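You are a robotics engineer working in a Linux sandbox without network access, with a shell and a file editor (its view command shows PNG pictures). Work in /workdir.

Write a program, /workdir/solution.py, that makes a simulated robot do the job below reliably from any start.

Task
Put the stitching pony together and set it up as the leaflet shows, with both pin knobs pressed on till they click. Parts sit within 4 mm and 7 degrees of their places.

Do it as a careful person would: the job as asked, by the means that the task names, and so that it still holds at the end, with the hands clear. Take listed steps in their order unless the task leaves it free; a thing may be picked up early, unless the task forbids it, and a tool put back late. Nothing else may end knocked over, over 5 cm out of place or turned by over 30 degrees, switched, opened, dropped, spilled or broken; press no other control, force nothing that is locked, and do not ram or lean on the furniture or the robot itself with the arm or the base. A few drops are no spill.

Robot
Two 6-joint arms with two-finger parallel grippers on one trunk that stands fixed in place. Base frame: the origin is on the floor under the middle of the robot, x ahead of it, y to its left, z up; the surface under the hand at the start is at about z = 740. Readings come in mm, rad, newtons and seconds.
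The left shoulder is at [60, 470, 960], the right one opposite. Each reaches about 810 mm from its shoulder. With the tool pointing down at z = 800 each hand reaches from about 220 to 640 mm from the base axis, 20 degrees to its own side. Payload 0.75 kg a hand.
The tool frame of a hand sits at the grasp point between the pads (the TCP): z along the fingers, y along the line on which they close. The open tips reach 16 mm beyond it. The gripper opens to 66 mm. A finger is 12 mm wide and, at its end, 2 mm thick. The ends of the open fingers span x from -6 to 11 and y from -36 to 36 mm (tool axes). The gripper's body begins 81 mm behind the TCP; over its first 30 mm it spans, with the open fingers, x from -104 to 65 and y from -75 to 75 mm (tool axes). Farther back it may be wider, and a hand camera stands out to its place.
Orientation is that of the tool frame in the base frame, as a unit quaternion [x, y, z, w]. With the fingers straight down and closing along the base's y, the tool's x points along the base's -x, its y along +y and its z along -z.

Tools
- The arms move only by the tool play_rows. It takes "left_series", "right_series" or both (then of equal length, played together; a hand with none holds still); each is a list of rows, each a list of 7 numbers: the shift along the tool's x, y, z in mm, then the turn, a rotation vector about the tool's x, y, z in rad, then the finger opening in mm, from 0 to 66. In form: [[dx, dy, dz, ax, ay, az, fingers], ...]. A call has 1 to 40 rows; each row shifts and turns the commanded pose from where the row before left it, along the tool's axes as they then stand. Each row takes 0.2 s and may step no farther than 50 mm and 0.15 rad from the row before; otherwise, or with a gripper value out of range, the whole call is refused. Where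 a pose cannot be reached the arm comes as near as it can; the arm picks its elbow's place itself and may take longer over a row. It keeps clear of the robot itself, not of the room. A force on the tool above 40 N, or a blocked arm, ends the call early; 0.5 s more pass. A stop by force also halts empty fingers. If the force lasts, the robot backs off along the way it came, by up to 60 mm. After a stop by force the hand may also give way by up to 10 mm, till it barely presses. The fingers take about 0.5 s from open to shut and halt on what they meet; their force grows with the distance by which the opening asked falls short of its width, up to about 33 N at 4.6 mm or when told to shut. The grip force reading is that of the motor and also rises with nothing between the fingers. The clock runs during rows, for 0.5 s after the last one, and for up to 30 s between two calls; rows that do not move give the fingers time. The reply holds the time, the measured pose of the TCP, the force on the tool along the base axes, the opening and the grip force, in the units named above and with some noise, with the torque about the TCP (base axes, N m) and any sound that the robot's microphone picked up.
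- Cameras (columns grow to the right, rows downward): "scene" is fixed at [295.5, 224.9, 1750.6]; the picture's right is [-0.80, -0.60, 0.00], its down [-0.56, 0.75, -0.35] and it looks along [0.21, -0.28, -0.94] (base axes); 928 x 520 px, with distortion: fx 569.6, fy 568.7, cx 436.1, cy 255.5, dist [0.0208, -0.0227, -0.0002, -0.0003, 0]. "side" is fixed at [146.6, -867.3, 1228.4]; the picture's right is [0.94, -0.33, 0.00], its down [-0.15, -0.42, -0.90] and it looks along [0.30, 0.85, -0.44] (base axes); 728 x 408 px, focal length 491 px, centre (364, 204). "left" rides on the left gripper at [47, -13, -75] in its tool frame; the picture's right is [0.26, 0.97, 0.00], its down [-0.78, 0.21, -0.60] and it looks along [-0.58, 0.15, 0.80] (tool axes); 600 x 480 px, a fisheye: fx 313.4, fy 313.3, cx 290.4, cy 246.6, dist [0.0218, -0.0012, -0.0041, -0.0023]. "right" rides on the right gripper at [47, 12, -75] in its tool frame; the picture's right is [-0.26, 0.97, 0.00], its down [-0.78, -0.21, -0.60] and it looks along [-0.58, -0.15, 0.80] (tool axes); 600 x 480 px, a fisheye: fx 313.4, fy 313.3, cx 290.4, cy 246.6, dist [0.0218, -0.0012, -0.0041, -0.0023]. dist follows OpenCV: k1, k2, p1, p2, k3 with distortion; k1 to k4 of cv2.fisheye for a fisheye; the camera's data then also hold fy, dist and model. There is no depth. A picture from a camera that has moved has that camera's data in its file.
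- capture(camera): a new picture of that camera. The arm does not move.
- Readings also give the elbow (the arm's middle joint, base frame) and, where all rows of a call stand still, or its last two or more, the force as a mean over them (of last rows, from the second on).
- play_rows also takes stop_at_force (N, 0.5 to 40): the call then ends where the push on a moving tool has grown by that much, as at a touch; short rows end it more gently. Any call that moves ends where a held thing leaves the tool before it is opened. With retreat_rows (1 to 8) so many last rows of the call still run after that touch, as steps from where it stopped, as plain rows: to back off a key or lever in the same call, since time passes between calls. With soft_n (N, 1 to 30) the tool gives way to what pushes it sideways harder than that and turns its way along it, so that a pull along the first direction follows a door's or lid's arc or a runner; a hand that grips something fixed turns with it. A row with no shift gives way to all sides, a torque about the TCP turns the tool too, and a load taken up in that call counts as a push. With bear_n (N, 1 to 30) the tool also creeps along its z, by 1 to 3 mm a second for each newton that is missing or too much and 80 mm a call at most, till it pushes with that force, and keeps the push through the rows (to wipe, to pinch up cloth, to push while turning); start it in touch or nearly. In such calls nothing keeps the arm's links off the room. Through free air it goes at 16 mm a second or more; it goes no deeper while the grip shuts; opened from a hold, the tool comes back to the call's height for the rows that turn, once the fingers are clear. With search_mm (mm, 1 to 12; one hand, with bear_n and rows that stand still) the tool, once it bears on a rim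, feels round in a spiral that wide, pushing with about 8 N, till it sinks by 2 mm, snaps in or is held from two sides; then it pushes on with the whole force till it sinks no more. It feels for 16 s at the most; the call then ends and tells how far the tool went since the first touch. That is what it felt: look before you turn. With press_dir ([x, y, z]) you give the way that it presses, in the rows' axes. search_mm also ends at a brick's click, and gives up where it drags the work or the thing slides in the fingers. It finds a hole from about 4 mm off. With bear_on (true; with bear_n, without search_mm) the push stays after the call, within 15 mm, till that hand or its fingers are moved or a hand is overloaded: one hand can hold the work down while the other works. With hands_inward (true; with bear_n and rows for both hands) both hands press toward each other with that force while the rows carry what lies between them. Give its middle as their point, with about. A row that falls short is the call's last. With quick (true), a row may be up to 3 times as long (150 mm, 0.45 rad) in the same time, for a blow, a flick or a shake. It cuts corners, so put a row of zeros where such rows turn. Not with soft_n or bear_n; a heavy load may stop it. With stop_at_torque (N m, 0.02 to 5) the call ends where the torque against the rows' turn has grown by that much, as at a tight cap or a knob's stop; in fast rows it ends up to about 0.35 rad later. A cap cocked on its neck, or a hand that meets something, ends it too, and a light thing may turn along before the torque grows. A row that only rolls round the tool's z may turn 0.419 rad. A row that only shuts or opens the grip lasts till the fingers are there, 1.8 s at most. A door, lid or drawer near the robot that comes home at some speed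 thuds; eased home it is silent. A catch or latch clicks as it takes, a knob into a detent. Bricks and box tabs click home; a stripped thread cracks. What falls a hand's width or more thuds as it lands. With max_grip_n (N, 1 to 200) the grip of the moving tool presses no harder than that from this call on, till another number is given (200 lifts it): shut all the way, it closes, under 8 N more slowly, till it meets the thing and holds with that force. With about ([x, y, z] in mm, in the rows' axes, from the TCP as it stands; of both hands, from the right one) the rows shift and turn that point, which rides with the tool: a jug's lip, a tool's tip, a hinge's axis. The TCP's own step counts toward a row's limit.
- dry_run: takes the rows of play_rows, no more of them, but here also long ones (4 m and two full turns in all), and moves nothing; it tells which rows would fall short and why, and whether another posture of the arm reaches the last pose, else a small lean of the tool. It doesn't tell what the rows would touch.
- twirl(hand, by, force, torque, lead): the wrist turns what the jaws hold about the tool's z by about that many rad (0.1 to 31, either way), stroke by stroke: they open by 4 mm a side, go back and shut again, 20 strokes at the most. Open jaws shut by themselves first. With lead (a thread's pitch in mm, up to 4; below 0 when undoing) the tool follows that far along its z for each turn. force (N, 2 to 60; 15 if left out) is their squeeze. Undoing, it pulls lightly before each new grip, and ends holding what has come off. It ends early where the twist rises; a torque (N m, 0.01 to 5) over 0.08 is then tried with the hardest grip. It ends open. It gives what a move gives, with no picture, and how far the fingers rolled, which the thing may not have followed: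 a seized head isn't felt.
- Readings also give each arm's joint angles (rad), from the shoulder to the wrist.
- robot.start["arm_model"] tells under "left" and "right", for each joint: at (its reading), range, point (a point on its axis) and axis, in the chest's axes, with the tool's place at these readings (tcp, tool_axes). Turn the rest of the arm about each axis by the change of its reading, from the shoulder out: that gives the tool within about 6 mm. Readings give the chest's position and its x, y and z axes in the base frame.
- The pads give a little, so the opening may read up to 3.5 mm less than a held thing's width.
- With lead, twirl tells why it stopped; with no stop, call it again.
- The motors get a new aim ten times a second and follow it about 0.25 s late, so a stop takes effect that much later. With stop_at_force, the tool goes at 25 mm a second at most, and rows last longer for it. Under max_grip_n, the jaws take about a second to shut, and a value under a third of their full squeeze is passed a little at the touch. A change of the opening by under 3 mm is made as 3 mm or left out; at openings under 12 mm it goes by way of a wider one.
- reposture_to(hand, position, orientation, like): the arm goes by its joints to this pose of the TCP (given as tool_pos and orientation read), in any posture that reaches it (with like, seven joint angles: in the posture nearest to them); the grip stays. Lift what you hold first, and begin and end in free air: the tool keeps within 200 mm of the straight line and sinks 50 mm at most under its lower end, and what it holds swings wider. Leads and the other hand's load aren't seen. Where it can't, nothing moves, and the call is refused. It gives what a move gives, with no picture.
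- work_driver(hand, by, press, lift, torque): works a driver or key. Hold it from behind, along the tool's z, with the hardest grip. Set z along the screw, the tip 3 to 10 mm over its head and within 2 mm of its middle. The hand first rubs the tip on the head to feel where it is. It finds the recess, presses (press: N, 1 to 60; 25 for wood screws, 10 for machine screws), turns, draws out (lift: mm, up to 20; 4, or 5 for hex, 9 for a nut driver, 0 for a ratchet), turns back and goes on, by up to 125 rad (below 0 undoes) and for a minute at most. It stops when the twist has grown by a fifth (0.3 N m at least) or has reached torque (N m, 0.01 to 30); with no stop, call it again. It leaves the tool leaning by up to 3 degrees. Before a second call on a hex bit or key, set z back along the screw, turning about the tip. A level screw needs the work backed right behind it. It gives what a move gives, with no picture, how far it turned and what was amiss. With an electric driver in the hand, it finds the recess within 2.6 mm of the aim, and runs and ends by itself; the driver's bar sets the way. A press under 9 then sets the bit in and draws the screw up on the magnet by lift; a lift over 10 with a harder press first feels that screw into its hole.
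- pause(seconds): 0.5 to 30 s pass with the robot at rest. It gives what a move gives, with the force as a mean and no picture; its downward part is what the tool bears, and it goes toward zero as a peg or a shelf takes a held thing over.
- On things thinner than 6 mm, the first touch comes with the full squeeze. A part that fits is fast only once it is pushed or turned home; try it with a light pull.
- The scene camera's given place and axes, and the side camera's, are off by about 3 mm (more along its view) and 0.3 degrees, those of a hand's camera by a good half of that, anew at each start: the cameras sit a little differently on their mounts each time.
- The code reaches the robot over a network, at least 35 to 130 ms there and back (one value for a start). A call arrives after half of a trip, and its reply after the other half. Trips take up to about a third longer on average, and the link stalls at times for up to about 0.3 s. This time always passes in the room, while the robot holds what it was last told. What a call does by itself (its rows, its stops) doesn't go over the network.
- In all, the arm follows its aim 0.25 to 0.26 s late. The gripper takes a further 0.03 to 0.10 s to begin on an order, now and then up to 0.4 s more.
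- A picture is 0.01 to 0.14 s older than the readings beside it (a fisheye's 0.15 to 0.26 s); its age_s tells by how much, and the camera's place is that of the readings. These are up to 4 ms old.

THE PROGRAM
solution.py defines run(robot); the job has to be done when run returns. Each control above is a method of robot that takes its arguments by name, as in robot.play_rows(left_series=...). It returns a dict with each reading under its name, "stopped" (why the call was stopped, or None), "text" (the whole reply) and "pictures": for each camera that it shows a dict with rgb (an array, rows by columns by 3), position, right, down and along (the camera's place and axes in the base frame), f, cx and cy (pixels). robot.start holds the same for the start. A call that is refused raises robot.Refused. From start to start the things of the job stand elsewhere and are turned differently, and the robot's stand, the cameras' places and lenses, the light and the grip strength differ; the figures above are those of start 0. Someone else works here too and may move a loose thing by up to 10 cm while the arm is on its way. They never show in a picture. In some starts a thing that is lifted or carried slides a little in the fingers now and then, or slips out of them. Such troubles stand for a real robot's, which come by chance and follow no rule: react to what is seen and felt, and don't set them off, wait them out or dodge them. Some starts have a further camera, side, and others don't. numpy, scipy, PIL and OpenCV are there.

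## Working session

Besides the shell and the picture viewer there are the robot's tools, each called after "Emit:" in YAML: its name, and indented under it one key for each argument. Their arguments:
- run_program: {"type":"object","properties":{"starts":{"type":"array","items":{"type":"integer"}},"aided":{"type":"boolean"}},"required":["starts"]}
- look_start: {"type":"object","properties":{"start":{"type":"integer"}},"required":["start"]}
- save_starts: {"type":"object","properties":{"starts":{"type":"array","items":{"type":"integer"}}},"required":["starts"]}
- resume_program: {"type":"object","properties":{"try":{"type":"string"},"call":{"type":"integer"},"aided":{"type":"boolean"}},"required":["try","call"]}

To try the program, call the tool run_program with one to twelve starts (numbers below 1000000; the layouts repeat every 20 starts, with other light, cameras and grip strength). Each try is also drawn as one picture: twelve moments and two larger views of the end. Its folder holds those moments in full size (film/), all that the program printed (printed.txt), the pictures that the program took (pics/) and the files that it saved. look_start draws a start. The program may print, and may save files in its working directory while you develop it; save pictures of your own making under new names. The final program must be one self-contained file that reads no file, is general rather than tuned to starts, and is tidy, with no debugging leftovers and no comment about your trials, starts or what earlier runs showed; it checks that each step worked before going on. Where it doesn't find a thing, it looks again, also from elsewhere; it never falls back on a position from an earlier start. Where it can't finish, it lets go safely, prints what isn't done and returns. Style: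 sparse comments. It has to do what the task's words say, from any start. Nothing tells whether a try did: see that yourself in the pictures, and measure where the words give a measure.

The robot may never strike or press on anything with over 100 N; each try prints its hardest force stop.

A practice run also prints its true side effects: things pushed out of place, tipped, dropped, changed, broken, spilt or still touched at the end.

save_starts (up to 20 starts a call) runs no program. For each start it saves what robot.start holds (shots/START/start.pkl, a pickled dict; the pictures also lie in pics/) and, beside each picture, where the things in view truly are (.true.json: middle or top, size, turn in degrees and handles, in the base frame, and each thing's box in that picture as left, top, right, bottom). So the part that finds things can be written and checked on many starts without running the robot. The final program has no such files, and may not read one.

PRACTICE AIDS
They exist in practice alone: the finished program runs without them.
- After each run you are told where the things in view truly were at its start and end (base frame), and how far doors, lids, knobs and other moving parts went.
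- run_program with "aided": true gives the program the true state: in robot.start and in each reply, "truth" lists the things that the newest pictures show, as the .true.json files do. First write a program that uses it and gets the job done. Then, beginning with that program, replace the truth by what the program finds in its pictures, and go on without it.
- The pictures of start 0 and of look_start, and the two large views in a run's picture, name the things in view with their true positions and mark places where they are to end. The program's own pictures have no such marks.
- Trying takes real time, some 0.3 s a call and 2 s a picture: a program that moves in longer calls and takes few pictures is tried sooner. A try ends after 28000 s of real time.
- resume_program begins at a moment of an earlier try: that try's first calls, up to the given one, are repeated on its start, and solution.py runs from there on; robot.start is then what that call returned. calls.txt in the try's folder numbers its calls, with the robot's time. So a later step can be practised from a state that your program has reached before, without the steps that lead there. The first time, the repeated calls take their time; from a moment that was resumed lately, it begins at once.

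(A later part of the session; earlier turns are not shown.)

```bash
cd /workdir; cat src/g_find.py; cat src/e_fit.py
```

```text
# ---------------------------------------------------------------- finding things

FIELD_LO, FIELD_HI = np.array([215., -640.]), np.array([900., 680.])
CUBE_TURNS = Rotation.create_group('O').as_matrix()


def distinct(kind, Ts, count, gap, turn=np.inf):
    """The numbers of the first poses that differ from all before them."""
    middles, keep = Ts[:, :3, :3] @ kind.shape.middle + Ts[:, :3, 3], []
    for k in range(len(Ts)):
        near = [j for j in keep if norm(middles[j] - middles[k]) < gap]
        if all(turn < 4 and kind.apart(Ts[j], Ts[k])[1] > turn for j in near):
            keep.append(k)
            if len(keep) == count:
                break
    return keep


class Search:
    """Looks for one more thing of a kind in some shots: flat on the table or anyhow, and rather not among strangers."""

    def __init__(self, kind, shots, others, anyhow, upright, strangers):
        self.kind, self.shape, self.others = kind, kind.shape, others
        self.anyhow, self.upright, self.strangers = anyhow or kind.leans, upright, strangers
        self.evidence = [Evidence(shot, kind, others) for shot in shots]
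        self.corners = self.shape.hull[::1 + len(self.shape.hull) // 40]
        self.count = int(np.clip(self.shape.area / 90, 130, 700))

    def score(self, Ts, count, evidence=None):
        evidence = evidence or self.evidence
        sunk = TABLE - (Ts[:, 2, :3] @ self.corners.T).min(1) - Ts[:, 2, 3]
        return sum(e.score(Ts, count) for e in evidence) - np.maximum(sunk - 1, 0) * self.shape.area * len(evidence) / 100

    def showing(self, T, count):
        """The evidence of those shots that show most of a thing at T."""
        marks = np.array([e.worth(T) for e in self.evidence])
        return [self.evidence[k] for k in np.argsort(-marks)[:count] if marks[k] > 0]

    def guesses(self, flat, floor, near, reach, count=10):
        shape, size = self.shape, self.shape.radius
        step = np.clip(size / 8, 4, 14)
        rests = self.kind.rests[:1] if self.kind.fixture else self.kind.rests
        levels = np.unique([np.round(apply(T, shape.centre)[2] / 8) * 8 for T in rests]) if flat else [15, 35, 60, 90]
        lo, hi = (FIELD_LO, FIELD_HI) if near is None else (near[:2] - reach, near[:2] + reach)
        spots = grid(np.arange(lo[0], hi[0], step), np.arange(lo[1], hi[1], step), floor + np.array(levels))
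        votes = sum(e.votes(spots) for e in self.evidence)
        cell = np.unique((spots[:, :2] // max(size, 25)), axis=0, return_inverse=True)[1].ravel()
        weight = np.maximum(votes - .2, 0) ** 3
        weight /= np.bincount(cell, weight)[cell] ** .6 + 1e-9
        if not weight.any():
            return np.zeros((0, 4, 4))
        n = 1500 if flat else 2500
        spots = spots[RNG.choice(len(spots), n, p=weight / weight.sum())]
        if flat:
            Ts = poses(0, spin(2, RNG.uniform(0, 2 * np.pi, n))) @ np.array(rests)[RNG.integers(len(rests), size=n)]
        else:
            Ts = poses(0, Rotation.from_quat(RNG.normal(size=(n, 4))).as_matrix())
        anchor = (shape.face[RNG.integers(len(shape.face), size=n)] + shape.centre) / 2
        shift = spots - (Ts[:, :3, :3] @ anchor[:, :, None])[..., 0] - Ts[:, :3, 3]
        Ts[:, :3, 3] += np.c_[shift[:, :2], np.full(n, floor)] if flat else shift
        Ts = Ts[np.argsort(-self.score(Ts, self.count // 3))[:500]]
        return Ts[distinct(self.kind, Ts, count, max(size * .7, 20), np.inf if flat else 1.)]

    def improve(self, Ts, flat, scale=1., evidence=None):
        shift, turn = np.array([1, 1, not flat]) * self.shape.radius / 5, np.array([not flat, not flat, 1.5]) * .25
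        return climb(lambda Us: self.score(Us, self.count, evidence), Ts,
                     lambda Us, s: shake(Us, self.shape.middle, shift, turn, s * scale), 8, 12)

    def lookalikes(self, T):
        """T, and T turned in the ways that leave its outline much the same."""
        size = self.shape.hi - self.shape.lo
        Ts = np.array([T] + [T @ self.kind.about_middle(R) for R in CUBE_TURNS
                             if (np.abs(R) @ size)[size.argmax()] > .55 * size.max()])
        Ts = Ts[distinct(self.kind, Ts, 24, 1e3, .5)]
        return Ts[Ts[:, 2, 2] > .9] if self.kind.fixture else Ts

    def settle(self, T, views=4):
        """The best fit among the poses that look like T, flat on the table or not."""
        evidence = self.showing(T, views)
        if not evidence:
            return None
        shots, middle = [e.shot for e in evidence], self.shape.middle
        Ts = self.lookalikes(T)
        flat = np.array([U for U in (resting(self.kind, U, 25, 25) for U in Ts) if U is not None])
        options = list(zip(*self.improve(flat, True, .4, evidence))) if len(flat) else []
        if self.anyhow or not len(flat):
            options += [(U, mark * .97) for U, mark in zip(*self.improve(Ts, False, .4, evidence))]
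        options.sort(key=lambda option: -option[1])
        best = None
        for U, mark in options[:8]:
            if mark < options[0][1] - .3 * abs(options[0][1]):
                break
            for _ in range(2):
                rest = resting(self.kind, U)
                U = U if rest is None else rest
                shift, turn = 2 + self.shape.radius / 30, 1 + 150 / self.shape.radius
                cov = spread_of(U, shift, turn, middle) if rest is None else spread_of(
                    U, (shift, shift, .4), (.3, .3, turn), middle)
                fit = Fit(self.shape, U, cov, shots, self.others)
                U = fit.T
                if rest is not None or resting(self.kind, U) is None:
                    break
            fit.mark = (fit.hits + .5 * fit.inner_hits - .4 * fit.points) * (.93 if rest is None else 1)
            fit.mark *= self.upright if U[2, 2] > .99 else 1
            if best is None or fit.mark > best.mark:
                best = fit
        best.merit = best.share * min(self.contrast(best.T, evidence), self.contrast(best.T, self.evidence) + .3, 1)
        best.merit *= min(best.points / 40, 1) * (1 if self.is_borne(best.T) else .6)
        best.merit -= .2 * ((norm((self.strangers - apply(best.T, middle))[:, :2]) < 10 + self.shape.radius).sum() > 5)
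        return best

    def contrast(self, T, evidence):
        inner, inner_area, outer, outer_area = sum(e.fill(T) for e in evidence)
        return inner / (inner_area + 1e-6) - outer / (outer_area + 1e-6)

    def is_borne(self, T):
        return heights(self.shape, T) < 6 or any(abs(gaps(self.shape, T[None], *body, 7)[0]) < 6 for body in self.others)

    def find(self, near, reach):
        """The best fit among the likeliest places, or None."""
        options, best = [], None
        for flat, floor in ((True, TABLE), (False, TABLE), (True, TABLE + 24))[:3 if self.anyhow else 1]:
            Ts = self.guesses(flat, floor, near, reach)
            if len(Ts):
                options += zip(*self.improve(Ts, flat))
        Ts = np.array([T for T, mark in sorted(options, key=lambda option: -option[1]) if mark > 0]).reshape(-1, 4, 4)
        for T in Ts[distinct(self.kind, Ts, 6, self.shape.radius * .5)]:
            fit = self.settle(T)
            if fit and .25 < fit.merit < .7:
                fit = max(fit, self.settle(fit.T) or fit, key=lambda f: f.merit)
            if fit and (best is None or fit.merit > best.merit):
                best = fit
            if best and best.merit > .7:
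                break
        return best


def find_leaflets(shots, others):
    """Poses of the leaflets that stand behind the work, from the pale border of their paper."""
    t = np.linspace(.04, .96, 14)[:, None]
    low, high, half = np.array([0, 0, 3.]), np.array([147, 0, 263.]), EY * 210
    slope = unit(high - low)
    border = np.vstack([low + half * (2 * t - 1), high + half * (2 * t - 1), low + (high - low) * t + half,
                        low + (high - low) * t - half])
    inward = np.repeat([slope, -slope, -EY, EY], len(t), 0)
    spots = np.float32([border + 4 * inward, border - 5 * inward])
    weight = np.repeat([2, .5, 1, 1], len(t))

    def score(Ts, evidence):
        marks = 0
        for e in evidence:
            X = np.float32(inv(e.shot.pose) @ Ts)
            inside, outside = e.at(spots[:, None] @ X[:, :3, :3].transpose(0, 2, 1) + X[:, None, :3, 3])
            marks = marks + (np.minimum(inside, .6) - outside) * (inside * outside != 0) @ weight
        return marks

    coarse, fine = ([Evidence(shot, LEAFLET, others, blur) for shot in shots] for blur in (2., .8))
    places = grid(np.arange(600, 940, 9), np.arange(-1000, 1000, 30), np.arange(-24, 25, 4) * DEG)
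    Ts = poses(places * [1, 1, 0] + EZ * TABLE, spin(2, places[:, 2]))
    Ts = Ts[np.argsort(-score(Ts, coarse[:3]))[:800]]
    Ts, marks = climb(lambda Us: score(Us, fine), Ts[distinct(LEAFLET, Ts, 40, 40)],
                      lambda Us, s: shake(Us, low, np.array([8, 30, 0]), EZ * .05, s))
    found = []
    for k in distinct(LEAFLET, Ts, 3, 400):
        fit = Fit(LEAFLET.shape, Ts[k], spread_of(Ts[k], (3, 3, 1), (.2, .5, 1)), shots, others)
        fit.mark = marks[k]
        found.append(fit)
    return found


def find_table_edge(shots):
    """The table's front edge, as x at y = 0 and its slope."""
    lines, y = grid(np.arange(150, 420, 2), np.arange(-6, 7) * .01, 0), np.arange(-450, 450, 15.)
    spots = np.stack(np.broadcast_arrays(lines[:, :1] + lines[:, 1:2] * y, y, TABLE), -1)
    marks = sum(np.nan_to_num(shot.bare(spots + a * EX) - shot.bare(spots - a * EX)) for shot in shots for a in (4, 12, 30))
    return lines[marks.sum(1).argmax(), :2]


class Scene(World):
    """The world with the things of the job in it, and the means to find them."""

    def __init__(self, shoulders):
        super().__init__(shoulders)
        self.base, self.rack, self.tray = (self.add(kind) for kind in (BASE, RACK, TRAY))
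        self.parts = [self.add(kind) for kind in (BAR, JAW, JAW, SPACER, COVER, COVER, BLUE_REEL, GOLD_REEL, NEEDLE_CASE,
                                                  WAX, WEDGE, WASHER, KNOB, KNOB, PIN, PIN)]
        self.clutter, self.unsafe = np.zeros((0, 3)), np.zeros((0, 3))

    def revisit(self, shots):
        """Goes through earlier shots, each with the arms as they then stood."""
        now = {hand: (limb.joints.q, limb.width) for hand, limb in self.limbs.items()}
        for shot in shots:
            self.recall(shot.readings)
            shot.refresh()
            yield shot
        self.recall(now)

    def seek(self, thing, shots, near=None, reach=np.inf, anyhow=False, enough=.42):
        """Searches for a thing, and keeps the better of what it finds and what it had."""
        others = self.bodies([thing] + [other for other in self.things if other.parent is thing])
        upright, strangers = (1., self.clutter) if thing.upset else (1.25, self.clutter[:0])
        search = Search(thing.kind, shots, others, anyhow, upright, strangers)
        fits = [search.settle(thing.pose, 6)] if thing.found else []
        if not fits or not fits[0] or fits[0].merit < .78:
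            fits.append(search.find(near, reach))
        best = max((fit for fit in fits if fit), key=lambda fit: fit.merit, default=None)
        thing.merit, thing.found = best.merit if best else 0., False
        if thing.merit > enough:
            thing.put(best.T, None, 2., 60 / thing.shape.radius + 1)
            self.clutter = self.clutter[thing.shape.distance(apply(inv(thing.pose), self.clutter)) > 20]
        return thing.found

    def calibrate(self, shots):
        """Finds the base and the holders, and from them how the arms and cameras truly stand."""
        fixed, fixtures = [shot for shot in shots if shot.name not in HANDS], (self.base, self.rack, self.tray)
        self.edge = find_table_edge(fixed)
        if not any(self.seek(self.base, some, enough=.3) for some in [fixed, fixed] + [[shot] for shot in shots]):
            return False
        for shot in self.revisit(shots):
            if shot.name in HANDS:
                self.fit_fingers(shot)
        for turn in range(5):
            self.base.put(self.base.T, None, 8, 2.5)
            for limb in self.limbs.values():
                limb.forget()
            fits = [self.measure(shot, self.base) for shot in self.revisit(shots)]
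            order = [shots[k] for k in np.argsort([-fit.hits * fit.share ** 6 if fit else 0 for fit in fits])]
            shares = {hand: [] for hand in self.cameras}
            for shot in self.revisit(order):
                fits = [self.track(shot, thing, enough=.68 if turn == 1 else .6) for thing in fixtures if thing.found]
                shares[shot.name] += [fits[0].share] if fits[0] else []
            if turn and all(np.median(shares[hand] or 0) > .78 - .03 * turn for hand in HANDS):
                self.correct(self.base, None, self.base.pose, np.diag([1e2, 1e2, 0, 0, 0, 1e6]))
                return True
            self.edge = find_table_edge(list(self.revisit(shots)))
            for thing in fixtures:
                self.seek(thing, shots, enough=.3 if thing is self.base else .42)
        return False

    def chart(self, shots):
        shots = list(self.revisit(shots))
        fixed = [shot for shot in shots if shot.name not in HANDS]
        if not any(thing.kind is LEAFLET for thing in self.things):
            for fit in find_leaflets(fixed + shots[len(fixed) + 2::3], self.bodies()):
                if fit.share > .35 and fit.mark > 35:
                    self.add(LEAFLET).put(fit.T)
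        coloured = [thing for thing in self.parts if thing.kind is not PIN and not thing.seat]
        for turn in range(3):
            for thing in coloured + [self.rack, self.tray] * (turn == 1):
                if not thing.found or turn == 1 and (thing.kind.leans or thing.merit < .7):
                    self.seek(thing, shots, anyhow=turn == 2, enough=.42 if turn else .55)
        for pin, hole in zip(self.parts[-2:], TRAY_PINS):
            if self.tray.found and not pin.found:
                pin.put(hole, self.tray, .7, 1.5)
        self.map_clutter(shots)

    def map_clutter(self, shots):
        """Marks the spots of the table on which some other thing lies, and those not known to be bare."""
        spots = grid(np.arange(FIELD_LO[0], FIELD_HI[0], 6), np.arange(FIELD_LO[1], FIELD_HI[1], 6), TABLE + 4)
        views, bare, flat = np.zeros((3, len(spots)))
        for shot in shots:
            hidden = np.zeros(shot.bins.shape, np.uint8)
            for shape, T in self.bodies() + shot.blockers:
                silhouette(shot, shot.pose, shape, T, hidden, 1)
            P = apply(inv(shot.pose), spots)
            uv, chance = shot.lens.project(P), shot.bare(spots)
            seen = np.isfinite(chance)
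            seen[seen] = cv2.dilate(hidden, np.ones((5, 5), np.uint8))[tuple(uv[seen, ::-1].astype(int).T)] == 0
            weight = seen * (300 / np.maximum(norm(P), 250))
            views, bare, flat = views + weight, bare + weight * np.nan_to_num(chance), flat + weight * shot.chance(GREEN, uv)
        self.unsafe = spots[bare < .3 * views]
        spots = spots[(bare + flat < .25 * views) & (views > .2) & (self.inset(spots) > 8)]
        self.clutter = spots[KDTree(spots).query_ball_point(spots, 13, return_length=True) > 5]
# ---------------------------------------------------------------- fitting shapes to pictures

RNG = np.random.default_rng(1)


def spread_of(T, shift, turn, centre=np.zeros(3), axes=np.eye(3)):
    """Covariance, in T's own axes, of shifts and of turns about a point of it, both given along outer axes."""
    A = adjoint(pose(centre, T[:3, :3].T @ axes))
    return A @ np.diag(np.r_[np.broadcast_to(shift, 3), np.broadcast_to(turn, 3) * DEG] ** 2 + 1e-12) @ A.T


def silhouette(view, camera, shape, T, mask, value):
    for piece in shape.pieces:
        if piece.mat is not None:
            ends = piece.verts[np.array(piece.edges)[:, :2]]
            P = (ends[:, 0] + np.linspace(0, 1, 7)[:, None, None] * (ends[:, 1] - ends[:, 0])).reshape(-1, 3)
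            P = apply(inv(camera) @ T, P)
            P = P[P[:, 2] > .25 * norm(P)]
            if len(P) > 2:
                cv2.fillConvexPoly(mask, cv2.convexHull(np.int32(np.rint(view.lens.project(P)))), value)


class Evidence:
    """How well each pixel of a shot speaks for a kind, leaving out what other bodies account for."""

    # Weights against and for, over: bare table, backdrop, print, a body of another colour, one of the same colour.
    SAY = np.float32([[1, .3, .5, .25, .3], [1, .05, .3, 1, 0]])

    def __init__(self, shot, kind, others, blur=.8):
        self.shot, self.kind = shot, kind
        width, height = shot.lens.size
        taken = np.zeros((height, width), np.uint8)
        alike = [STEEL, CREAM, BLACK] if STEEL in kind.mats else kind.mats
        bodies = [(shape, T, 2 if shape is LEAFLET.shape and STEEL not in alike else 3 + int(np.isin(shape.mats, alike).any()))
                  for shape, T in others + shot.blockers]
        for shape, T, value in sorted(bodies, key=lambda b: b[2]):
            silhouette(shot, shot.pose, shape, T, taken, value)
        taken = np.maximum(cv2.dilate(taken, np.ones((3, 3), np.uint8)), shot.backdrop())
        self.maps = np.zeros((len(kind.mats), height, width), np.float32)
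        for i, mat in enumerate(kind.mats):
            E = 2 * shot.chance(mat) - 1
            E *= self.SAY[(E > 0) * 1, taken]
            self.maps[i] = cv2.GaussianBlur(E * shot.lens.field, (0, 0), blur)

    def at(self, P, layer=0):
        uv = np.rint(self.shot.lens.project(P)).astype(np.int32)
        width, height = self.shot.lens.size
        return self.maps[layer, np.clip(uv[..., 1], 0, height - 1), np.clip(uv[..., 0], 0, width - 1)]

    def votes(self, spots):
        P = apply(inv(self.shot.pose), spots).astype(np.float32)
        return self.at(P, np.arange(len(self.maps))[:, None]).max(0)

    def _sample(self, Ts, count):
        """Evidence at points of the surface, and of a grown copy of it, each with the area that it shows."""
        shape = self.kind.shape
        X = (inv(self.shot.pose) @ Ts).astype(np.float32)
        turn, shift = X[:, :3, :3].transpose(0, 2, 1), X[:, None, :3, 3]
        face, normal = shape.face[:count], shape.face_normal[:count]
        layer = np.searchsorted(self.kind.mats, shape.face_mat[:count])
        grown = 1 + max(9, shape.radius / 4) / (shape.hi - shape.lo)
        P = np.float32(face) @ turn + shift
        area = np.maximum(-(P * (np.float32(normal) @ turn)).sum(-1) / norm(P), 0) * np.float32(shape.area / count)
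        rim = np.float32(shape.middle + (face - shape.middle) * grown) @ turn + shift
        return self.at(P, layer), area, self.at(rim, layer), area * np.float32(grown.prod() * norm(normal / grown))

    def score(self, Ts, count=150):
        """For many poses: the area (mm^2) that agrees in colour, less that of a rim around it."""
        inner, area, outer, grown = self._sample(Ts, count)
        return 1.6 * (inner * area).sum(1) - 1.35 * (outer * grown).sum(1) * area.sum(1) / grown.sum(1)

    def fill(self, T):
        inner, area, outer, grown = self._sample(T[None], 400)
        return np.array([(inner * area).sum(), (np.abs(inner) * area).sum(),
                         (outer * grown).sum() - (inner * area).sum(), grown.sum() - area.sum()])

    def worth(self, T):
        pixel = norm(apply(T, self.kind.shape.middle) - self.shot.pose[:3, 3]) / self.shot.lens.f[0]
        return self.fill(T)[0] / pixel ** .7


def scatter(Ts, cov, scale):
    values, vectors = np.linalg.eigh(cov)
    d = (RNG.normal(size=(len(Ts), 6)) * np.sqrt(np.maximum(values, 0))) @ vectors.T * scale
    return Ts @ poses(d[:, :3], Rotation.from_rotvec(d[:, 3:]).as_matrix())


def shake(Ts, middle, shift, turn, scale):
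    """Random shifts and turns about the middle, along the room's axes."""
    R = Rotation.from_rotvec(RNG.normal(size=(len(Ts), 3)) * turn * scale).as_matrix() @ Ts[:, :3, :3]
    centre = Ts[:, :3, :3] @ middle + Ts[:, :3, 3] + RNG.normal(size=(len(Ts), 3)) * shift * scale
    return poses(centre - R @ middle, R)


def climb(score, Ts, vary, rounds=10, brood=16):
    """Improves each pose by random trials of shrinking size; returns them best first."""
    Ts, best = Ts.copy(), score(Ts)
    for k in range(rounds):
        trials = vary(np.repeat(Ts, brood, 0), .12 ** (k / rounds) * RNG.uniform(.2, 1, (len(Ts) * brood, 1)))
        marks = score(trials).reshape(len(Ts), brood)
        better = marks.max(1) > best
        Ts[better] = trials.reshape(len(Ts), brood, 4, 4)[np.arange(len(Ts)), marks.argmax(1)][better]
        best = np.maximum(best, marks.max(1))
    order = np.argsort(-best)
    return Ts[order], best[order]


class Fit:
    """A shape drawn onto the edges in some shots, from a first guess, under a prior about T."""

    def __init__(self, shape, T, cov, shots, others, guess=None, reach=None):
        self.T = T if guess is None else guess
        stiffness = np.linalg.inv(cov)
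        search = cov if reach is None else reach
        for _ in range(3):
            bodies = others + [(shape, self.T)]
            self.outlines = [(s, Outline(s, s.pose, bodies, len(others), 3.5, s.blockers)) for s in shots]
            moved = self._agree(stiffness, between(T, self.T), search)
            if moved < 2:
                break
            search = search * .3
        for spread in (1.5, 1.1, .95):
            H, g = self._measure(spread)
            step = np.linalg.solve(H + stiffness, g - stiffness @ between(T, self.T))
            self.T, self.H, self.g = stepped(self.T, step), H, g - H @ step
        self.share = self.hits / max(self.points, 1)

    def _lines(self):
        for shot, outline in self.outlines:
            if len(outline.index) >= 4:
                X = inv(shot.pose) @ self.T
                uv, normal, G = outline.project(shot.lens, X)
                G = G @ X[:3, :3]
                yield shot, outline, uv, normal, np.c_[G, np.cross(outline.points, G)]

    def _agree(self, stiffness, strayed, search):
        """From many starts at once, slides the outline to where most of it lies on edges; gives the move (px)."""
        lines = list(self._lines())
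        if not lines:
            return 0.
        J = np.vstack([line[-1] for line in lines])
        haze = min(np.percentile(((J @ search) * J).sum(1), 80) ** .5, 14)
        if haze < .8:
            return 0.
        marks, starts = [], int(20 + 10 * haze)
        for shot, outline, uv, normal, _ in lines:
            s, _, strength, drop = shot.profiles(uv, normal, outline.mat, 3 * haze + 5, 1.)
            marks.append(np.minimum(strength / .25, 1) * (strength > .08) * (.1 + drop) * (outline.crease >= 40)[:, None])
        marks, rows = np.vstack(marks).astype(np.float32), np.arange(len(J))
        squares, trust = (J[:, :, None] * J[:, None]).reshape(-1, 36), min(1, 60 / len(J))
        d = RNG.multivariate_normal(np.zeros(6), search, starts, check_valid='ignore') * np.linspace(0, 1.6, starts)[:, None]
        for width in np.repeat(np.geomspace(max(haze / 2.5, 1), .9, 4), 2):
            bell = np.exp(-.5 * ((s[:, None] - s) / width) ** 2).astype(np.float32)
            mass, moment = marks @ bell, (marks * s.astype(np.float32)) @ bell
            at = np.clip(np.rint(d @ J.T - s[0]).astype(int), 0, len(s) - 1)
            weight = np.minimum(mass[rows, at], 1)
            target = moment[rows, at] / (mass[rows, at] + 1e-9)
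            gain = 3 * trust / width ** 2
            d = np.linalg.solve(gain * (weight @ squares).reshape(-1, 6, 6) + stiffness,
                                (gain * (weight * target) @ J - stiffness @ strayed)[:, :, None])[..., 0]
        best = d[np.argmax(trust * weight.sum(1) - .4 * (((d + strayed) @ stiffness) * (d + strayed)).sum(1))]
        self.T = stepped(self.T, best)
        return np.percentile(np.abs(J @ best), 90)

    def _measure(self, spread):
        H, g = np.zeros((6, 6)), np.zeros(6)
        self.points = self.hits = self.inner_hits = 0
        for shot, outline, uv, normal, J in self._lines():
            play = np.maximum(.5 * norm(J[:, :3]), 1)
            offset, strength = shot.find_edges(uv, normal, outline.mat, spread * play)
            rim, good = outline.crease >= 90, (strength > .08) & (outline.crease >= 40)
            weight = good * (np.minimum(strength / .3, 1) / (1 + (offset / (.8 * spread * play)) ** 2) / play) ** 2 / .4
            near = good * np.minimum(strength / .2, outline.weight) * np.exp(-.5 * (offset / play) ** 2)
            self.points, self.hits = self.points + outline.weight[rim].sum(), self.hits + near[rim].sum()
            self.inner_hits += near[~rim].sum()
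            # Blur and shadow move all rims in or out alike, and no model is exact: both cap what one shot can tell.
            J = np.c_[J, rim]
            h, b = J.T @ (J * weight[:, None]), J.T @ (weight * offset)
            h[6, 6] += 1 / .35 ** 2
            h, b = h[:6, :6] - np.outer(h[:6, 6], h[6, :6]) / h[6, 6], b[:6] - h[:6, 6] * b[6] / h[6, 6]
            X, centre = inv(shot.pose) @ self.T, outline.points.mean(0)
            P = apply(X, outline.points)
            pixel, size = norm(P).mean() / shot.lens.f[0], norm(outline.points - centre).mean() + 1
            across = np.hypot(.12, .25 * pixel)
            floor = spread_of(X, [across, across, 2.5 * across], np.hypot(.05, across / size / DEG), centre,
                              turn_onto(EZ, P.mean(0)))
            damp = np.linalg.inv(np.eye(6) + h @ floor)
            H, g = H + damp @ h, g + damp @ b
        return (H + H.T) / 2, g
```

```bash
cd /workdir; for r in runs/03[6-9]* runs/04*; do [ -f $r/log.txt ] && grep -H -E "SEATED (draw bar|washer)" $r/log.txt; done | awk '{gsub(/\[/,""); n=($4=="bar")?6:5; if ($n+0>3) print}' | cut -c1-150; echo; for r in runs/03[6-9]* runs/04*; do [ -f $r/log.txt ] && grep -H -E "SEATED .* False" $r/log.txt; done | cut -c1-150
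```

```text
runs/036_start76/log.txt:721/222   SEATED draw bar False 117.3 26.2 1.7] 117.2 11.3 23.7 0.9 0.8 -1.2]
runs/036_start76/log.txt:865/269   SEATED draw bar True 68.5 1.6 2.1] 68.2 1.4 -0.9 0.4 2.0 0.3]
runs/036_start76/log.txt:966/293   SEATED draw bar False 71.5 11.2 2.2] 71.2 6.0 9.5 0.3 2.2 0.0]
runs/036_start76/log.txt:1095/324   SEATED draw bar True 51.7 3.9 2.8] 51.4 0.4 3.9 0.2 2.8 0.4]
runs/036_start76/log.txt:1219/354   SEATED draw bar True 46.8 8.6 6.4] 46.0 0.7 8.6 0.1 6.4 0.3]
runs/036_start96/log.txt:499/155   SEATED draw bar True 22.0 0.8 2.2] 21.8 0.4 0.8 0.8 1.6 1.3]
runs/036_start96/log.txt:591/178   SEATED washer True 15.6 1.0 0.8] -16.1 -0.1 -0.3 0.2 -0.8 0.4]
runs/042_start106/log.txt:572/176   SEATED draw bar True 45.7 0.5 1.4] 45.6 -0.5 0.1 0.4 1.3 0.5]
runs/042_start113/log.txt:485/154   SEATED draw bar True 70.4 1.3 2.7] 70.1 -0.5 -1.2 0.6 2.7 -0.2]
runs/042_start116/log.txt:616/190   SEATED draw bar True 44.8 1.0 1.4] 44.7 -1.0 0.2 0.2 1.4 0.2]
runs/042_start76/log.txt:573/170   SEATED draw bar True 19.3 1.0 1.7] 19.1 -0.3 0.9 0.8 1.5 0.2]
runs/042_start76/log.txt:742/197   SEATED washer False 42.9 5.1 4.2] -42.2 -1.3 3.2 0.8 -4.5 -0.1]
runs/043_start103/log.txt:598/170   SEATED washer True 13.5 0.5 3.3] -13.0 0.2 0.0 -1.0 -4.0 0.0]
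runs/045_start111/log.txt:452/151   SEATED draw bar False 111.9 1.4 0.7] 111.9 1.4 0.5 0.7 0.1 0.3]
runs/045_start111/log.txt:694/194   SEATED washer False 5.2 4.7 1.7] -38.2 6.1 1.5 0.6 -3.1 -0.0]

runs/036_start76/log.txt:721/222   SEATED draw bar False [117.3 26.2 1.7] [117.2 11.3 23.7 0.9 0.8 -1.2]
runs/036_start76/log.txt:966/293   SEATED draw bar False [71.5 11.2 2.2] [71.2 6.0 9.5 0.3 2.2 0.0]
runs/042_start76/log.txt:742/197   SEATED washer False [42.9 5.1 4.2] [-42.2 -1.3 3.2 0.8 -4.5 -0.1]
runs/043_start108/log.txt:1100/319   SEATED knob False [0.3 7.2 3.0] [-5.6 4.3 1.1 -1.9 -2.2 0.3]
runs/045_start111/log.txt:452/151   SEATED draw bar False [111.9 1.4 0.7] [111.9 1.4 0.5 0.7 0.1 0.3]
runs/045_start111/log.txt:694/194   SEATED washer False [5.2 4.7 1.7] [-38.2 6.1 1.5 0.6 -3.1 -0.0]
runs/045_start115/log.txt:1158/322   SEATED knob False [0.3 6.8 5.3] [4.5 -4.2 0.8 3.4 4.5 -0.5]
```

```bash
cd /workdir; sed -n 1120,1175p runs/045_start115/log.txt | cut -c1-170; echo ......; sed -n 715,775p runs/042_start76/log.txt | cut -c1-170
```

```text
908/255 travel right miss [1.4 0.7 -2.3 0.6 -0.9 8.7]
909/256     look right base (True 0.00 0.84 137 1.11) [0.0 -0.0 0.0 -0.0 0.0 0.0]
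909/256     look right reel pin (True 1.03 0.92 24 0.95) [-0.2 -0.0 0.5 -0.1 0.2 -0.0]
909/256   way right 1 24 1 1
910/256 travel right miss [-0.9 -5.1 13.8 4.0 -2.5 -6.7]
911/257     look right base (True 0.00 0.83 146 0.63) [0.0 -0.0 -0.0 -0.0 -0.0 -0.0]
911/257     look right reel pin (True 1.02 0.93 25 0.37) [-0.1 0.0 0.2 -0.0 0.1 -0.0]
911/257   way left 1 24 2 1
912/257 travel left miss [-2.0 -9.7 9.6 7.7 0.1 -4.8]
913/258     look left base (True 0.00 0.90 191 1.12) [0.0 -0.0 0.0 0.0 0.0 0.0]
913/258     look left reel pin (True 1.01 0.67 48 0.78) [-0.4 0.1 -0.4 0.0 0.4 -0.1]
914/259     look right base (True 0.00 0.78 144 0.80) [-0.0 -0.0 0.0 -0.0 -0.0 0.0]
914/259     look right reel pin (True 1.02 0.94 25 0.57) [-0.0 0.1 0.3 0.0 -0.1 -0.0]
917/260     look left base (True 0.00 0.90 189 0.40) [0.0 0.0 0.0 0.0 0.0 -0.0]
917/260     look left reel pin (True 1.02 0.70 48 1.48) [-0.0 -0.6 -0.8 -0.5 0.2 0.1]
918/261     look right base (True 0.00 0.83 149 0.28) [0.0 0.0 -0.0 -0.0 -0.0 -0.0]
918/261     look right reel pin (True 1.03 0.97 25 0.61) [0.0 0.1 0.3 0.1 -0.1 -0.0]
918/261   doubt [0.9 0.6 0.5 0.5 0.7 1.2]
918/261   settle 0 [-2.2 -0.5 2.3] 0.36 [0.8 -10.5 12.2 -0.5 1.3 -5.3]
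919/261   settle 1 [-1.3 0.2 -0.0] 0.12 [0.7 -5.1 10.8 4.1 -5.8 -5.1]
920/261   settle 2 [-1.1 0.1 -0.7] 0.09 [0.5 -3.4 9.9 3.9 -6.1 -5.2]
921/261   settle 3 [-1.0 0.1 -0.7] 0.10 [0.4 -3.3 9.8 4.1 -6.5 -5.4]
922/261   settle 4 [-1.2 -0.2 -2.1] 0.68 [0.7 7.0 -8.3 -4.4 10.2 -2.9]
923/261   settle 5 [-2.8 -0.8 -1.6] 0.49 [0.3 -1.9 8.4 0.5 2.5 -5.0]
924/261   settle 6 [-0.9 -0.5 -0.8] 0.08 [0.0 -2.0 6.4 0.4 -2.9 -1.7]
925/261   feed 14.68 [-0.3 -0.4 -0.3] [-9.7 -5.3 1.3]
926/261   feed 11.68 [-0.1 0.0 -0.0] [-6.2 -3.8 2.7]
927/261   feed 8.68 [0.1 0.2 -1.1] [-3.7 -2.3 2.3]
928/261   feed 5.68 [-0.5 0.1 -1.4] [2.8 0.1 2.1]
929/261   feed 1.27 [-0.8 -0.0 0.4] [3.3 1.3 4.0]
930/261   feed -1.73 [-0.5 0.1 3.3] [-2.6 -1.5 8.2]
931/261     push 3 [0.1 0.3 3.2] [3.1 0.9 10.4]
932/261     push 6 [-0.1 0.2 3.2] [8.7 4.6 10.5]
933/261   feed -4.73 [1.0 1.0 6.0] [-12.3 -5.8 9.0]
934/261     push 6 [0.3 0.5 5.9] [9.1 4.3 10.4]
935/261     push 9 [-0.0 0.2 5.9] [5.0 2.1 13.8]
937/262     look left base (True 0.00 0.91 189 0.32) [-0.0 -0.0 -0.0 0.0 -0.0 -0.0]
937/262     look left reel pin (True 1.02 0.78 29 1.10) [0.0 0.2 -0.6 0.1 -0.2 -0.1]
938/263     look right base (True 0.00 0.90 126 0.60) [0.0 -0.0 -0.0 -0.0 -0.0 0.0]
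938/263     look right reel pin (True 1.03 0.92 28 1.31) [-0.2 0.0 0.5 -0.2 0.4 -0.1]
938/263   gauge 1.16 0.27 0.27
943/264     look left base (True 0.00 0.91 192 0.30) [0.0 -0.0 0.0 0.0 0.0 -0.0]
943/264     look left reel pin (True 0.25 0.74 62 0.77) [0.5 0.5 -0.9 0.8 -0.0 0.0]
944/265     look right base (True 0.00 0.75 179 0.49) [0.0 0.0 -0.0 -0.0 -0.0 -0.0]
944/265     look right reel pin (True 0.25 0.68 54 0.91) [-0.3 -0.6 0.1 -0.7 0.4 0.1]
944/265   SEATED reel pin True [0.4 0.3 0.4] [0.3 0.3 0.4 0.4 -0.0 -0.7]
944/265 == advance cpu 102.28 t 1287.00
946/267 PLAN gold reel (right) 4.03 grasp [0.2 0.0 36.9] [-0.3 -0.0 -1.0] 37 0
946/267   way left 1 24 2 1
947/267 travel left miss [-13.0 -1.2 1.0 4.7 0.2 -5.2]
948/267   way right 1 24 2 1
949/267 travel right miss [3.7 1.6 -4.0 -9.4 5.9 5.8]
950/268     look right base (True 0.00 0.91 55 0.34) [0.0 -0.0 -0.0 -0.0 0.0 0.0]
950/268     look right gold reel (True 0.00 0.72 118 0.51) [0.1 0.8 -0.0 -0.0 0.0 -0.8]
950/268   way right 1 24 1 1
951/268 travel right miss [3.5 11.4 -18.0 1.1 6.9 -1.0]
......
601/178   way right 1 24 1 1
602/178 travel right miss [8.8 -3.6 10.2 -6.9 -5.9 16.6]
603/178   way left 1 24 2 1
604/178 travel left miss [-2.1 7.9 -7.3 9.8 1.3 -0.8]
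605/179     look left base (True 0.00 0.90 185 0.45) [0.0 0.0 -0.0 0.0 -0.0 -0.0]
605/179     look left washer (True 0.00 0.93 141 0.31) [-0.1 0.3 0.0 -0.0 0.0 0.2]
605/179   way left 1 24 2 1
606/179 travel left miss [-0.6 -1.7 2.3 -0.9 1.2 3.1]
607/180     look left base (True 0.00 0.69 169 1.00) [-0.0 0.0 -0.0 0.0 -0.0 -0.0]
607/180     look left washer (True 0.00 0.87 160 0.67) [-0.1 -0.0 0.0 0.0 0.1 -0.2]
610/181     look left washer (True 0.00 0.85 166 0.81) [-0.1 -0.0 -0.0 0.0 0.1 -0.0]
610/181   settle 0 [-1.2 2.4 -0.3] 0.91 [1.6 -6.8 14.2 -5.7 -2.5 -5.7]
611/181   settle 1 [-0.1 0.5 -0.6] 0.78 [0.4 -0.2 3.6 -6.2 -1.6 -6.3]
612/181   settle 0 [-0.9 0.9 1.3] 0.82 [-0.3 -7.7 10.7 -2.9 -2.9 -10.4]
613/181   settle 1 [-0.7 -0.1 1.0] 0.62 [-0.8 -3.8 5.7 -6.7 -1.1 16.6]
615/182     look left washer (True 0.00 0.70 164 1.56) [-0.1 -0.0 0.0 -0.0 0.0 0.0]
616/182   gripped 39.20 39.60
617/183     look left washer (True 0.81 0.65 148 1.09) [-0.6 0.1 0.0 0.4 -0.1 0.7]
618/183   draw 0.08
619/183   draw -1.30
621/184     look left washer (True 0.81 0.83 149 0.36) [-0.2 -0.0 0.1 0.1 0.3 0.1]
621/184   lifted 39.20 [0.2 -0.1 -1.0 0.4 0.1 0.9]
621/184 == advance cpu 76.50 t 840.00
621/184   deliver washer seat [593.4 96.4 802.0] [-0.0 0.0 1.0]
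621/184   way left 1 24 4 1
622/184 travel left miss [-2.5 5.2 -11.7 1.9 2.4 -17.6]
623/185     look left base (True 0.00 0.87 158 0.53) [-0.0 -0.0 0.0 0.0 0.0 0.0]
623/185     look left washer (True 0.81 0.81 149 0.18) [0.0 0.0 -0.0 0.0 -0.1 -0.0]
623/185   way left 1 24 1 1
624/185 travel left miss [-3.4 -0.6 -2.4 -3.6 -1.3 -14.3]
625/186     look left base (True 0.00 0.93 135 0.70) [-0.0 -0.0 0.0 -0.0 0.0 -0.0]
625/186     look left washer (True 0.81 0.78 149 0.29) [-0.1 0.0 -0.0 0.0 0.1 -0.1]
625/186   way right 1 24 2 1
626/186 travel right miss [-4.2 6.2 -11.1 -5.4 -2.1 6.1]
627/187     look right base (True 0.00 0.96 156 0.79) [-0.0 0.0 -0.0 -0.0 0.0 -0.0]
627/187     look right draw bar (True 0.24 0.80 67 1.12) [0.0 0.5 -0.3 0.1 -1.4 -0.2]
627/187     look right washer (True 0.81 0.84 54 0.64) [-0.5 -0.0 0.1 0.0 0.4 0.0]
628/188     look left base (True 0.00 0.88 133 0.52) [-0.0 -0.0 0.0 0.0 0.0 0.0]
628/188     look left draw bar (True 0.24 0.65 13 0.64) [-0.2 0.1 0.1 -0.1 -0.3 -0.0]
628/188     look left washer (True 0.81 0.79 149 0.45) [0.3 -0.0 -0.0 -0.0 -0.5 -0.1]
628/188   SHOVE draw bar right -0.31 0.20
628/188   way right 1 24 3 1
629/188 travel right miss [2.1 -6.6 4.0 -4.1 -4.0 6.4]
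630/189     look right base (True 0.00 0.87 218 0.52) [0.0 -0.0 0.0 0.0 0.0 -0.0]
630/189     look right draw bar None [0.0 0.0 0.0 0.0 0.0 0.0]
630/189   settle 0 [-0.7 -10.4 2.0] 0.18 [-16.1 -22.9 38.7 8.1 10.9 -22.3]
631/189   settle 1 [-0.8 1.4 0.7] 0.19 [3.9 -3.2 4.0 5.7 -6.2 -3.2]
632/189   settle 2 [-1.4 2.4 -0.6] 0.51 [3.2 4.6 -9.2 -13.3 3.9 12.4]
633/189   settle 3 [-0.3 1.6 1.0] 0.28 [1.3 1.9 -6.5 -4.7 3.7 7.2]
634/189   settle 4 [0.5 0.4 1.5] 0.27 [-0.9 0.4 -3.6 0.7 4.1 1.3]
635/189   settle 5 [0.1 0.1 1.1] 0.33 [-0.9 -0.3 0.8 7.8 3.8 -5.8]
636/189   feed 1.94 [1.2 -1.5 -0.3] [-6.6 -4.1 4.4]
637/189   feed -1.06 [0.3 -1.6 0.4] [-7.5 -5.5 3.0]
638/189   feed -4.06 [3.2 -4.6 0.6] [-6.8 -5.4 4.2]
639/189     push 3 [2.0 -4.4 0.4] [8.7 5.4 -4.5]
642/190     look left base (True 0.00 0.94 133 0.26) [-0.0 -0.0 0.0 0.0 -0.0 0.0]
642/190     look left draw bar (True 0.24 0.85 23 2.57) [-1.4 -1.2 -0.3 -0.6 -3.4 0.6]
642/190     look left washer (True 0.81 0.78 149 0.26) [0.0 0.0 0.0 0.0 0.0 -0.0]
642/190   doubt [1.5 0.4 0.6 0.9 0.9 0.8]
642/190   settle 0 [1.0 0.6 5.2] 3.49 [-11.8 -13.6 -30.8 80.9 3.9 -65.7]
643/190   settle 1 [-0.0 -1.2 0.5] 0.20 [-2.1 -0.6 -0.5 -0.8 -2.0 -4.9]
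```

```bash
cd /workdir; for r in runs/045*; do echo "== $r $(tail -1 $r/log.txt)"; grep -E "TROUBLE|MEND|MISSING|FOUND|FLIPPED|SHOVED|SHUFFLE|NUDGE " $r/log.txt | cut -c1-130; done 2>&1 | grep -v "no way to place the cover" | head -90
```

```text
== runs/045_start111 904/300 == end cpu 148.31 t 1323.40
466/158 MEND draw bar 111.87 1.44 0.75
521/160   SHOVED draw bar [0.0 1.4 0.7]
693/193   SHOVED draw bar [-33.9 1.4 1.6]
702/198 MISSING cover (0.07 nan)
706/200 MISSING cover (0.00 nan)
710/202 MISSING washer (0.16 0.24)
758/223 FOUND cover False 0.01 [448.7 92.9 831.5] [-0.9 -0.2 -0.3]
800/242 FOUND cover False 0.00 [416.9 94.3 769.8] [-0.7 0.6 -0.3]
844/263 FOUND cover False 0.00 [425.6 85.8 799.6] [-0.8 0.6 -0.3]
888/284 FOUND cover False 0.00 [417.3 95.6 772.3] [-0.9 0.4 -0.3]
== runs/045_start112 1278/390 == end cpu 157.66 t 1653.80
627/189   SHOVED draw bar [-1.2 0.8 0.5]
== runs/045_start114 1477/437 == end cpu 165.75 t 1907.20
734/213   SHOVED draw bar [-1.1 1.4 1.1]
== runs/045_start115 1398/404 == end cpu 133.62 t 1884.90
308/91 TROUBLE the jaw does not go in
655/188 MEND draw bar -0.45 2.84 2.28
668/190   SHOVED draw bar [-2.0 2.0 2.3]
751/210   SHOVED draw bar [-0.3 1.7 1.2]
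1089/303 MISSING washer (0.28 nan)
== runs/045_start118 1347/399 == end cpu 164.45 t 1756.70
36/16   SHUFFLE beeswax False
389/121 TROUBLE missed the cover
679/198   SHOVED draw bar [-1.3 1.3 0.3]
== runs/045_start119 1219/361 == end cpu 144.78 t 1650.00
484/138   SHOVED draw bar [-0.8 1.8 0.4]
== runs/045_start120 1301/383 == end cpu 141.26 t 1655.10
581/171   SHOVED draw bar [-1.3 1.1 1.2]
== runs/045_start121 1355/412 == end cpu 192.12 t 1811.30
38/17 NUDGE jaw left [663.5 231.1 748.9] [-42.7 31.6 0.0] [0.6 -0.0 -0.8] 770.73 -0.24 3 [627.4 250.5 748.9] 26.84
50/22 NUDGE jaw left [629.4 250.3 748.9] [49.1 54.6 0.0] [0.5 -0.1 -0.9] 757.84 -2.70 0 [639.5 300.6 748.9] 26.95
62/27 NUDGE jaw left [652.9 303.8 749.1] [-35.1 6.6 0.0] [0.5 -0.0 -0.9] 769.92 -4.09 0 [622.0 304.6 749.1] 14.68
179/65 TROUBLE stopped in row 4 (left hand): the held thing left the tool; the commanded pose is now the measured one
195/72 FOUND jaw True 0.81 [257.0 177.0 753.9] [1.0 0.0 0.0]
597/176   SHOVED draw bar [-1.8 1.4 0.6]
812/242 FOUND gold reel True 0.73 [603.4 -288.1 764.5] [-0.0 -0.0 1.0]
```

```bash
cd /workdir; awk -F/ '$1>=1135 && $1<=1168' runs/045_start115/log.txt | cut -c1-170; echo ......; awk -F/ '$1>=728 && $1<=760' runs/042_start76/log.txt | cut -c1-170; grep -E "FINAL" runs/045_start115/log.txt | cut -c1-100
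```

```text
1136/316   FELT knob 2.51 [5.4 2.1 0.0]
1137/316   feed -0.49 [1.0 1.1 2.0] [-9.1 -4.7 4.1]
1138/316   feed -3.49 [1.7 2.8 4.6] [-7.2 -4.5 9.2]
1139/316     push 3 [0.2 2.5 4.1] [-3.4 -2.4 10.0]
1140/316     push 6 [0.2 2.6 4.0] [2.4 3.2 12.5]
1141/316     push 9 [-0.3 2.5 4.0] [1.0 1.3 13.3]
1143/317     look left base (True 0.00 0.89 90 0.54) [0.0 0.0 0.0 0.0 -0.0 0.0]
1143/317     look left reel pin None [0.0 0.0 0.0 0.0 0.0 0.0]
1143/317     look left blue reel (True 4.83 0.75 96 4.46) [0.3 -1.5 1.3 1.4 3.2 -0.4]
1143/317     look left knob (True 0.66 0.61 21 0.62) [-0.3 0.2 -0.1 0.2 0.4 0.0]
1144/318     look right base (True 0.00 0.90 129 0.80) [-0.0 -0.0 -0.0 -0.0 -0.0 -0.0]
1144/318     look right reel pin None [0.0 0.0 0.0 0.0 0.0 0.0]
1144/318     look right blue reel (True 0.24 0.91 27 1.70) [0.0 -0.1 -0.2 0.5 0.2 0.1]
1144/318     look right knob (True 0.66 0.84 23 1.70) [-0.3 0.2 0.3 1.5 2.3 -0.0]
1144/318   gauge 0.71 6.50 2.99
1145/318   press 6 [0.7 3.5 0.6] [3.3 2.4 12.5]
1146/318   press 10 [0.2 3.3 0.6] [5.0 2.9 15.3]
1147/318   press 14 [-0.2 2.6 0.5] [-2.4 -2.2 18.1]
1148/318   TEXT None (heard: snap)
1148/318   press 18 [-1.3 1.9 -1.0] [-6.0 -2.5 19.9]
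1151/319     look left base (True 0.00 0.95 89 0.36) [-0.0 -0.0 -0.0 -0.0 -0.0 -0.0]
1151/319     look left reel pin None [0.0 0.0 0.0 0.0 0.0 0.0]
1151/319     look left blue reel (True 0.24 0.83 93 0.86) [0.1 0.0 0.1 0.1 0.1 -0.1]
1151/319     look left knob (True 4.87 0.76 21 0.75) [-1.2 0.6 0.9 2.4 4.9 -0.1]
1152/320     look right base (True 0.00 0.88 140 0.30) [-0.0 -0.0 -0.0 0.0 -0.0 0.0]
1152/320     look right reel pin None [0.0 0.0 0.0 0.0 0.0 0.0]
1152/320     look right blue reel (True 0.24 0.76 26 1.96) [0.1 -0.0 0.0 0.1 0.2 -0.0]
1152/320     look right knob (True 0.65 0.99 19 0.38) [-0.0 0.1 0.2 0.2 0.0 -0.0]
1157/321     look left base (True 0.00 0.92 89 0.51) [0.0 0.0 -0.0 -0.0 -0.0 0.0]
1157/321     look left reel pin None [0.0 0.0 0.0 0.0 0.0 0.0]
1157/321     look left blue reel (True 4.83 0.75 92 5.04) [-1.0 1.3 -0.5 -2.7 -1.6 0.1]
1157/321     look left knob (False 0.24 0.81 38 5.62) [0.0 0.0 0.0 0.0 0.0 0.0]
1158/322     look right base (True 0.00 0.88 159 0.37) [0.0 0.0 0.0 -0.0 -0.0 -0.0]
1158/322     look right reel pin None [0.0 0.0 0.0 0.0 0.0 0.0]
1158/322     look right blue reel (True 0.24 0.93 55 2.73) [-0.7 -0.3 -0.7 -0.1 -0.9 -0.1]
1158/322     look right knob (False 0.24 0.06 36 1.12) [0.0 0.0 0.0 0.0 0.0 0.0]
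1158/322   SEATED knob False [0.3 6.8 5.3] [4.5 -4.2 0.8 3.4 4.5 -0.5]
1158/322   way left 1 24 1 1
1159/322 travel left miss [7.1 4.5 1.5 -2.1 -2.8 7.2]
1160/322   way right 1 24 1 1
1161/322 travel right miss [0.0 12.1 -12.4 2.2 4.6 -4.8]
1162/323     look right base (True 0.00 0.75 171 0.88) [0.0 -0.0 0.0 -0.0 0.0 0.0]
1162/323     look right knob (False 0.24 0.06 42 1.10) [0.0 0.0 0.0 0.0 0.0 0.0]
1162/323   way right 1 24 2 1
1163/323 travel right miss [-3.5 3.4 0.9 1.0 -4.7 -2.0]
1164/324     look right base (True 0.00 0.91 88 0.37) [0.0 -0.0 -0.0 0.0 -0.0 0.0]
1164/324     look right knob (False 0.24 0.10 39 0.52) [0.0 0.0 0.0 0.0 0.0 0.0]
1164/324 == advance cpu 114.93 t 1559.50
1166/326 PLAN knob (right) 7.30 grasp [1.3 4.8 22.3] [-0.2 -0.6 -0.8] 20.90 0
1166/326   way right 1 24 3 1
1167/326 travel right miss [-1.7 -2.2 -0.9 0.1 -1.5 0.9]
1168/327     look right base (True 0.00 0.57 135 1.90) [-0.0 0.0 -0.0 0.0 0.0 -0.0]
1168/327     look right knob (True 0.00 0.91 40 0.72) [0.3 -1.4 -0.0 -0.0 0.0 0.2]
1168/327   way right 1 24 2 1
......
728/194   feed 48.00 [2.5 3.6 -1.3] [-7.9 3.3 1.9]
729/194     push 3 [2.7 2.4 1.8] [9.7 -2.4 -5.1]
730/194   feed 47.33 [1.7 2.9 0.5] [6.2 -0.4 -1.5]
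731/194   feed 44.33 [3.6 5.5 -0.6] [-9.7 4.3 3.7]
732/194     push 3 [3.6 5.0 0.6] [12.2 -2.6 -4.8]
733/194     push 6 [3.1 4.8 3.7] [1.5 0.3 -5.0]
735/195     look left base (True 0.00 0.72 146 1.80) [0.0 -0.0 -0.0 -0.0 -0.0 0.0]
735/195     look left draw bar (False 0.24 0.39 29 2.00) [0.0 0.0 0.0 0.0 0.0 0.0]
735/195     look left washer (True 0.81 0.74 126 0.46) [0.0 0.0 0.1 -0.1 -0.3 -0.0]
735/195   gauge 42.21 3.37 1.05
741/196     look right base (True 0.00 0.86 197 0.38) [-0.0 -0.0 -0.0 0.0 0.0 -0.0]
741/196     look right draw bar (True 0.24 0.80 20 2.52) [1.1 0.9 -1.6 -1.4 2.5 0.9]
741/196   SHOVED draw bar [-0.6 1.1 2.1]
742/197     look left base (True 0.00 0.94 122 0.44) [0.0 0.0 -0.0 -0.0 -0.0 -0.0]
742/197     look left draw bar (False 0.24 0.26 18 2.16) [0.0 0.0 0.0 0.0 0.0 0.0]
742/197     look left washer (False 0.24 0.06 152 1.18) [0.0 0.0 0.0 0.0 0.0 0.0]
742/197   SEATED washer False [42.9 5.1 4.2] [-42.2 -1.3 3.2 0.8 -4.5 -0.1]
742/197   way right 1 24 1 1
743/197 travel right miss [3.7 3.2 4.3 -0.6 -5.7 0.4]
744/197   way left 1 24 1 1
745/197 travel left miss [3.7 -6.9 9.8 4.9 1.2 2.6]
746/198     look left base (True 0.00 0.88 181 0.33) [-0.0 0.0 0.0 0.0 0.0 -0.0]
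746/198     look left washer (False 0.24 0.04 127 0.97) [0.0 0.0 0.0 0.0 0.0 0.0]
746/198   way left 1 24 2 1
747/198 travel left miss [-5.6 -7.1 20.9 13.6 -5.1 -11.6]
748/199     look left base (True 0.00 0.75 373 0.79) [-0.0 -0.0 0.0 -0.0 0.0 -0.0]
748/199     look left washer (False 0.24 0.05 98 2.03) [0.0 0.0 0.0 0.0 0.0 0.0]
748/199 == advance cpu 82.57 t 998.40
750/201   way left 1 24 1 1
751/201 travel left miss [-11.7 -7.6 -3.4 5.5 7.6 -10.2]
754/203 HINT washer True 0.84 [585.8 168.7 776.7]
754/203   way left 1 24 1 1
755/203 travel left miss [2.9 1.5 0.3 -1.9 -2.9 5.1]
756/204     look left base (True 0.00 0.87 282 0.42) [0.0 -0.0 0.0 -0.0 0.0 0.0]
756/204   way left 1 24 1 1
757/204 travel left miss [0.3 10.0 -17.2 2.8 5.8 8.4]
758/205     look left base (True 0.00 0.66 195 2.06) [0.0 0.0 -0.0 0.0 -0.0 -0.0]
758/205   way left 1 24 1 1
759/205 travel left miss [2.8 6.2 -9.7 0.6 4.2 -0.3]
760/205   way right 1 24 1 1
1381/397 FINAL draw bar True [0.6 0.3 0.6]
1381/397 FINAL jaw True [0.5 0.2 0.6]
1381/397 FINAL jaw True [0.4 0.1 0.4]
1381/397 FINAL spacer True [0.7 0.4 0.9]
1381/397 FINAL cover True [0.1 0.6 1.0]
1381/397 FINAL cover True [-0.2 0.9 0.4]
1381/397 FINAL blue reel True [-0.4 1.1 1.0]
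1381/397 FINAL gold reel True [-0.6 0.0 0.5]
1381/397 FINAL needle case True [1.6 0.4 0.4]
1381/397 FINAL beeswax True [0.4 0.6 0.7]
1381/397 FINAL wedge True [0.4 0.6 0.8]
1381/397 FINAL washer True [0.6 0.9 0.8]
1381/397 FINAL knob True [0.1 0.4 1.0]
1381/397 FINAL knob False [0.3 6.8 5.3]
1385/398 FINAL reel pin False [0.5 0.1 0.2]
1389/400 FINAL reel pin False [0.4 0.4 0.4]
```

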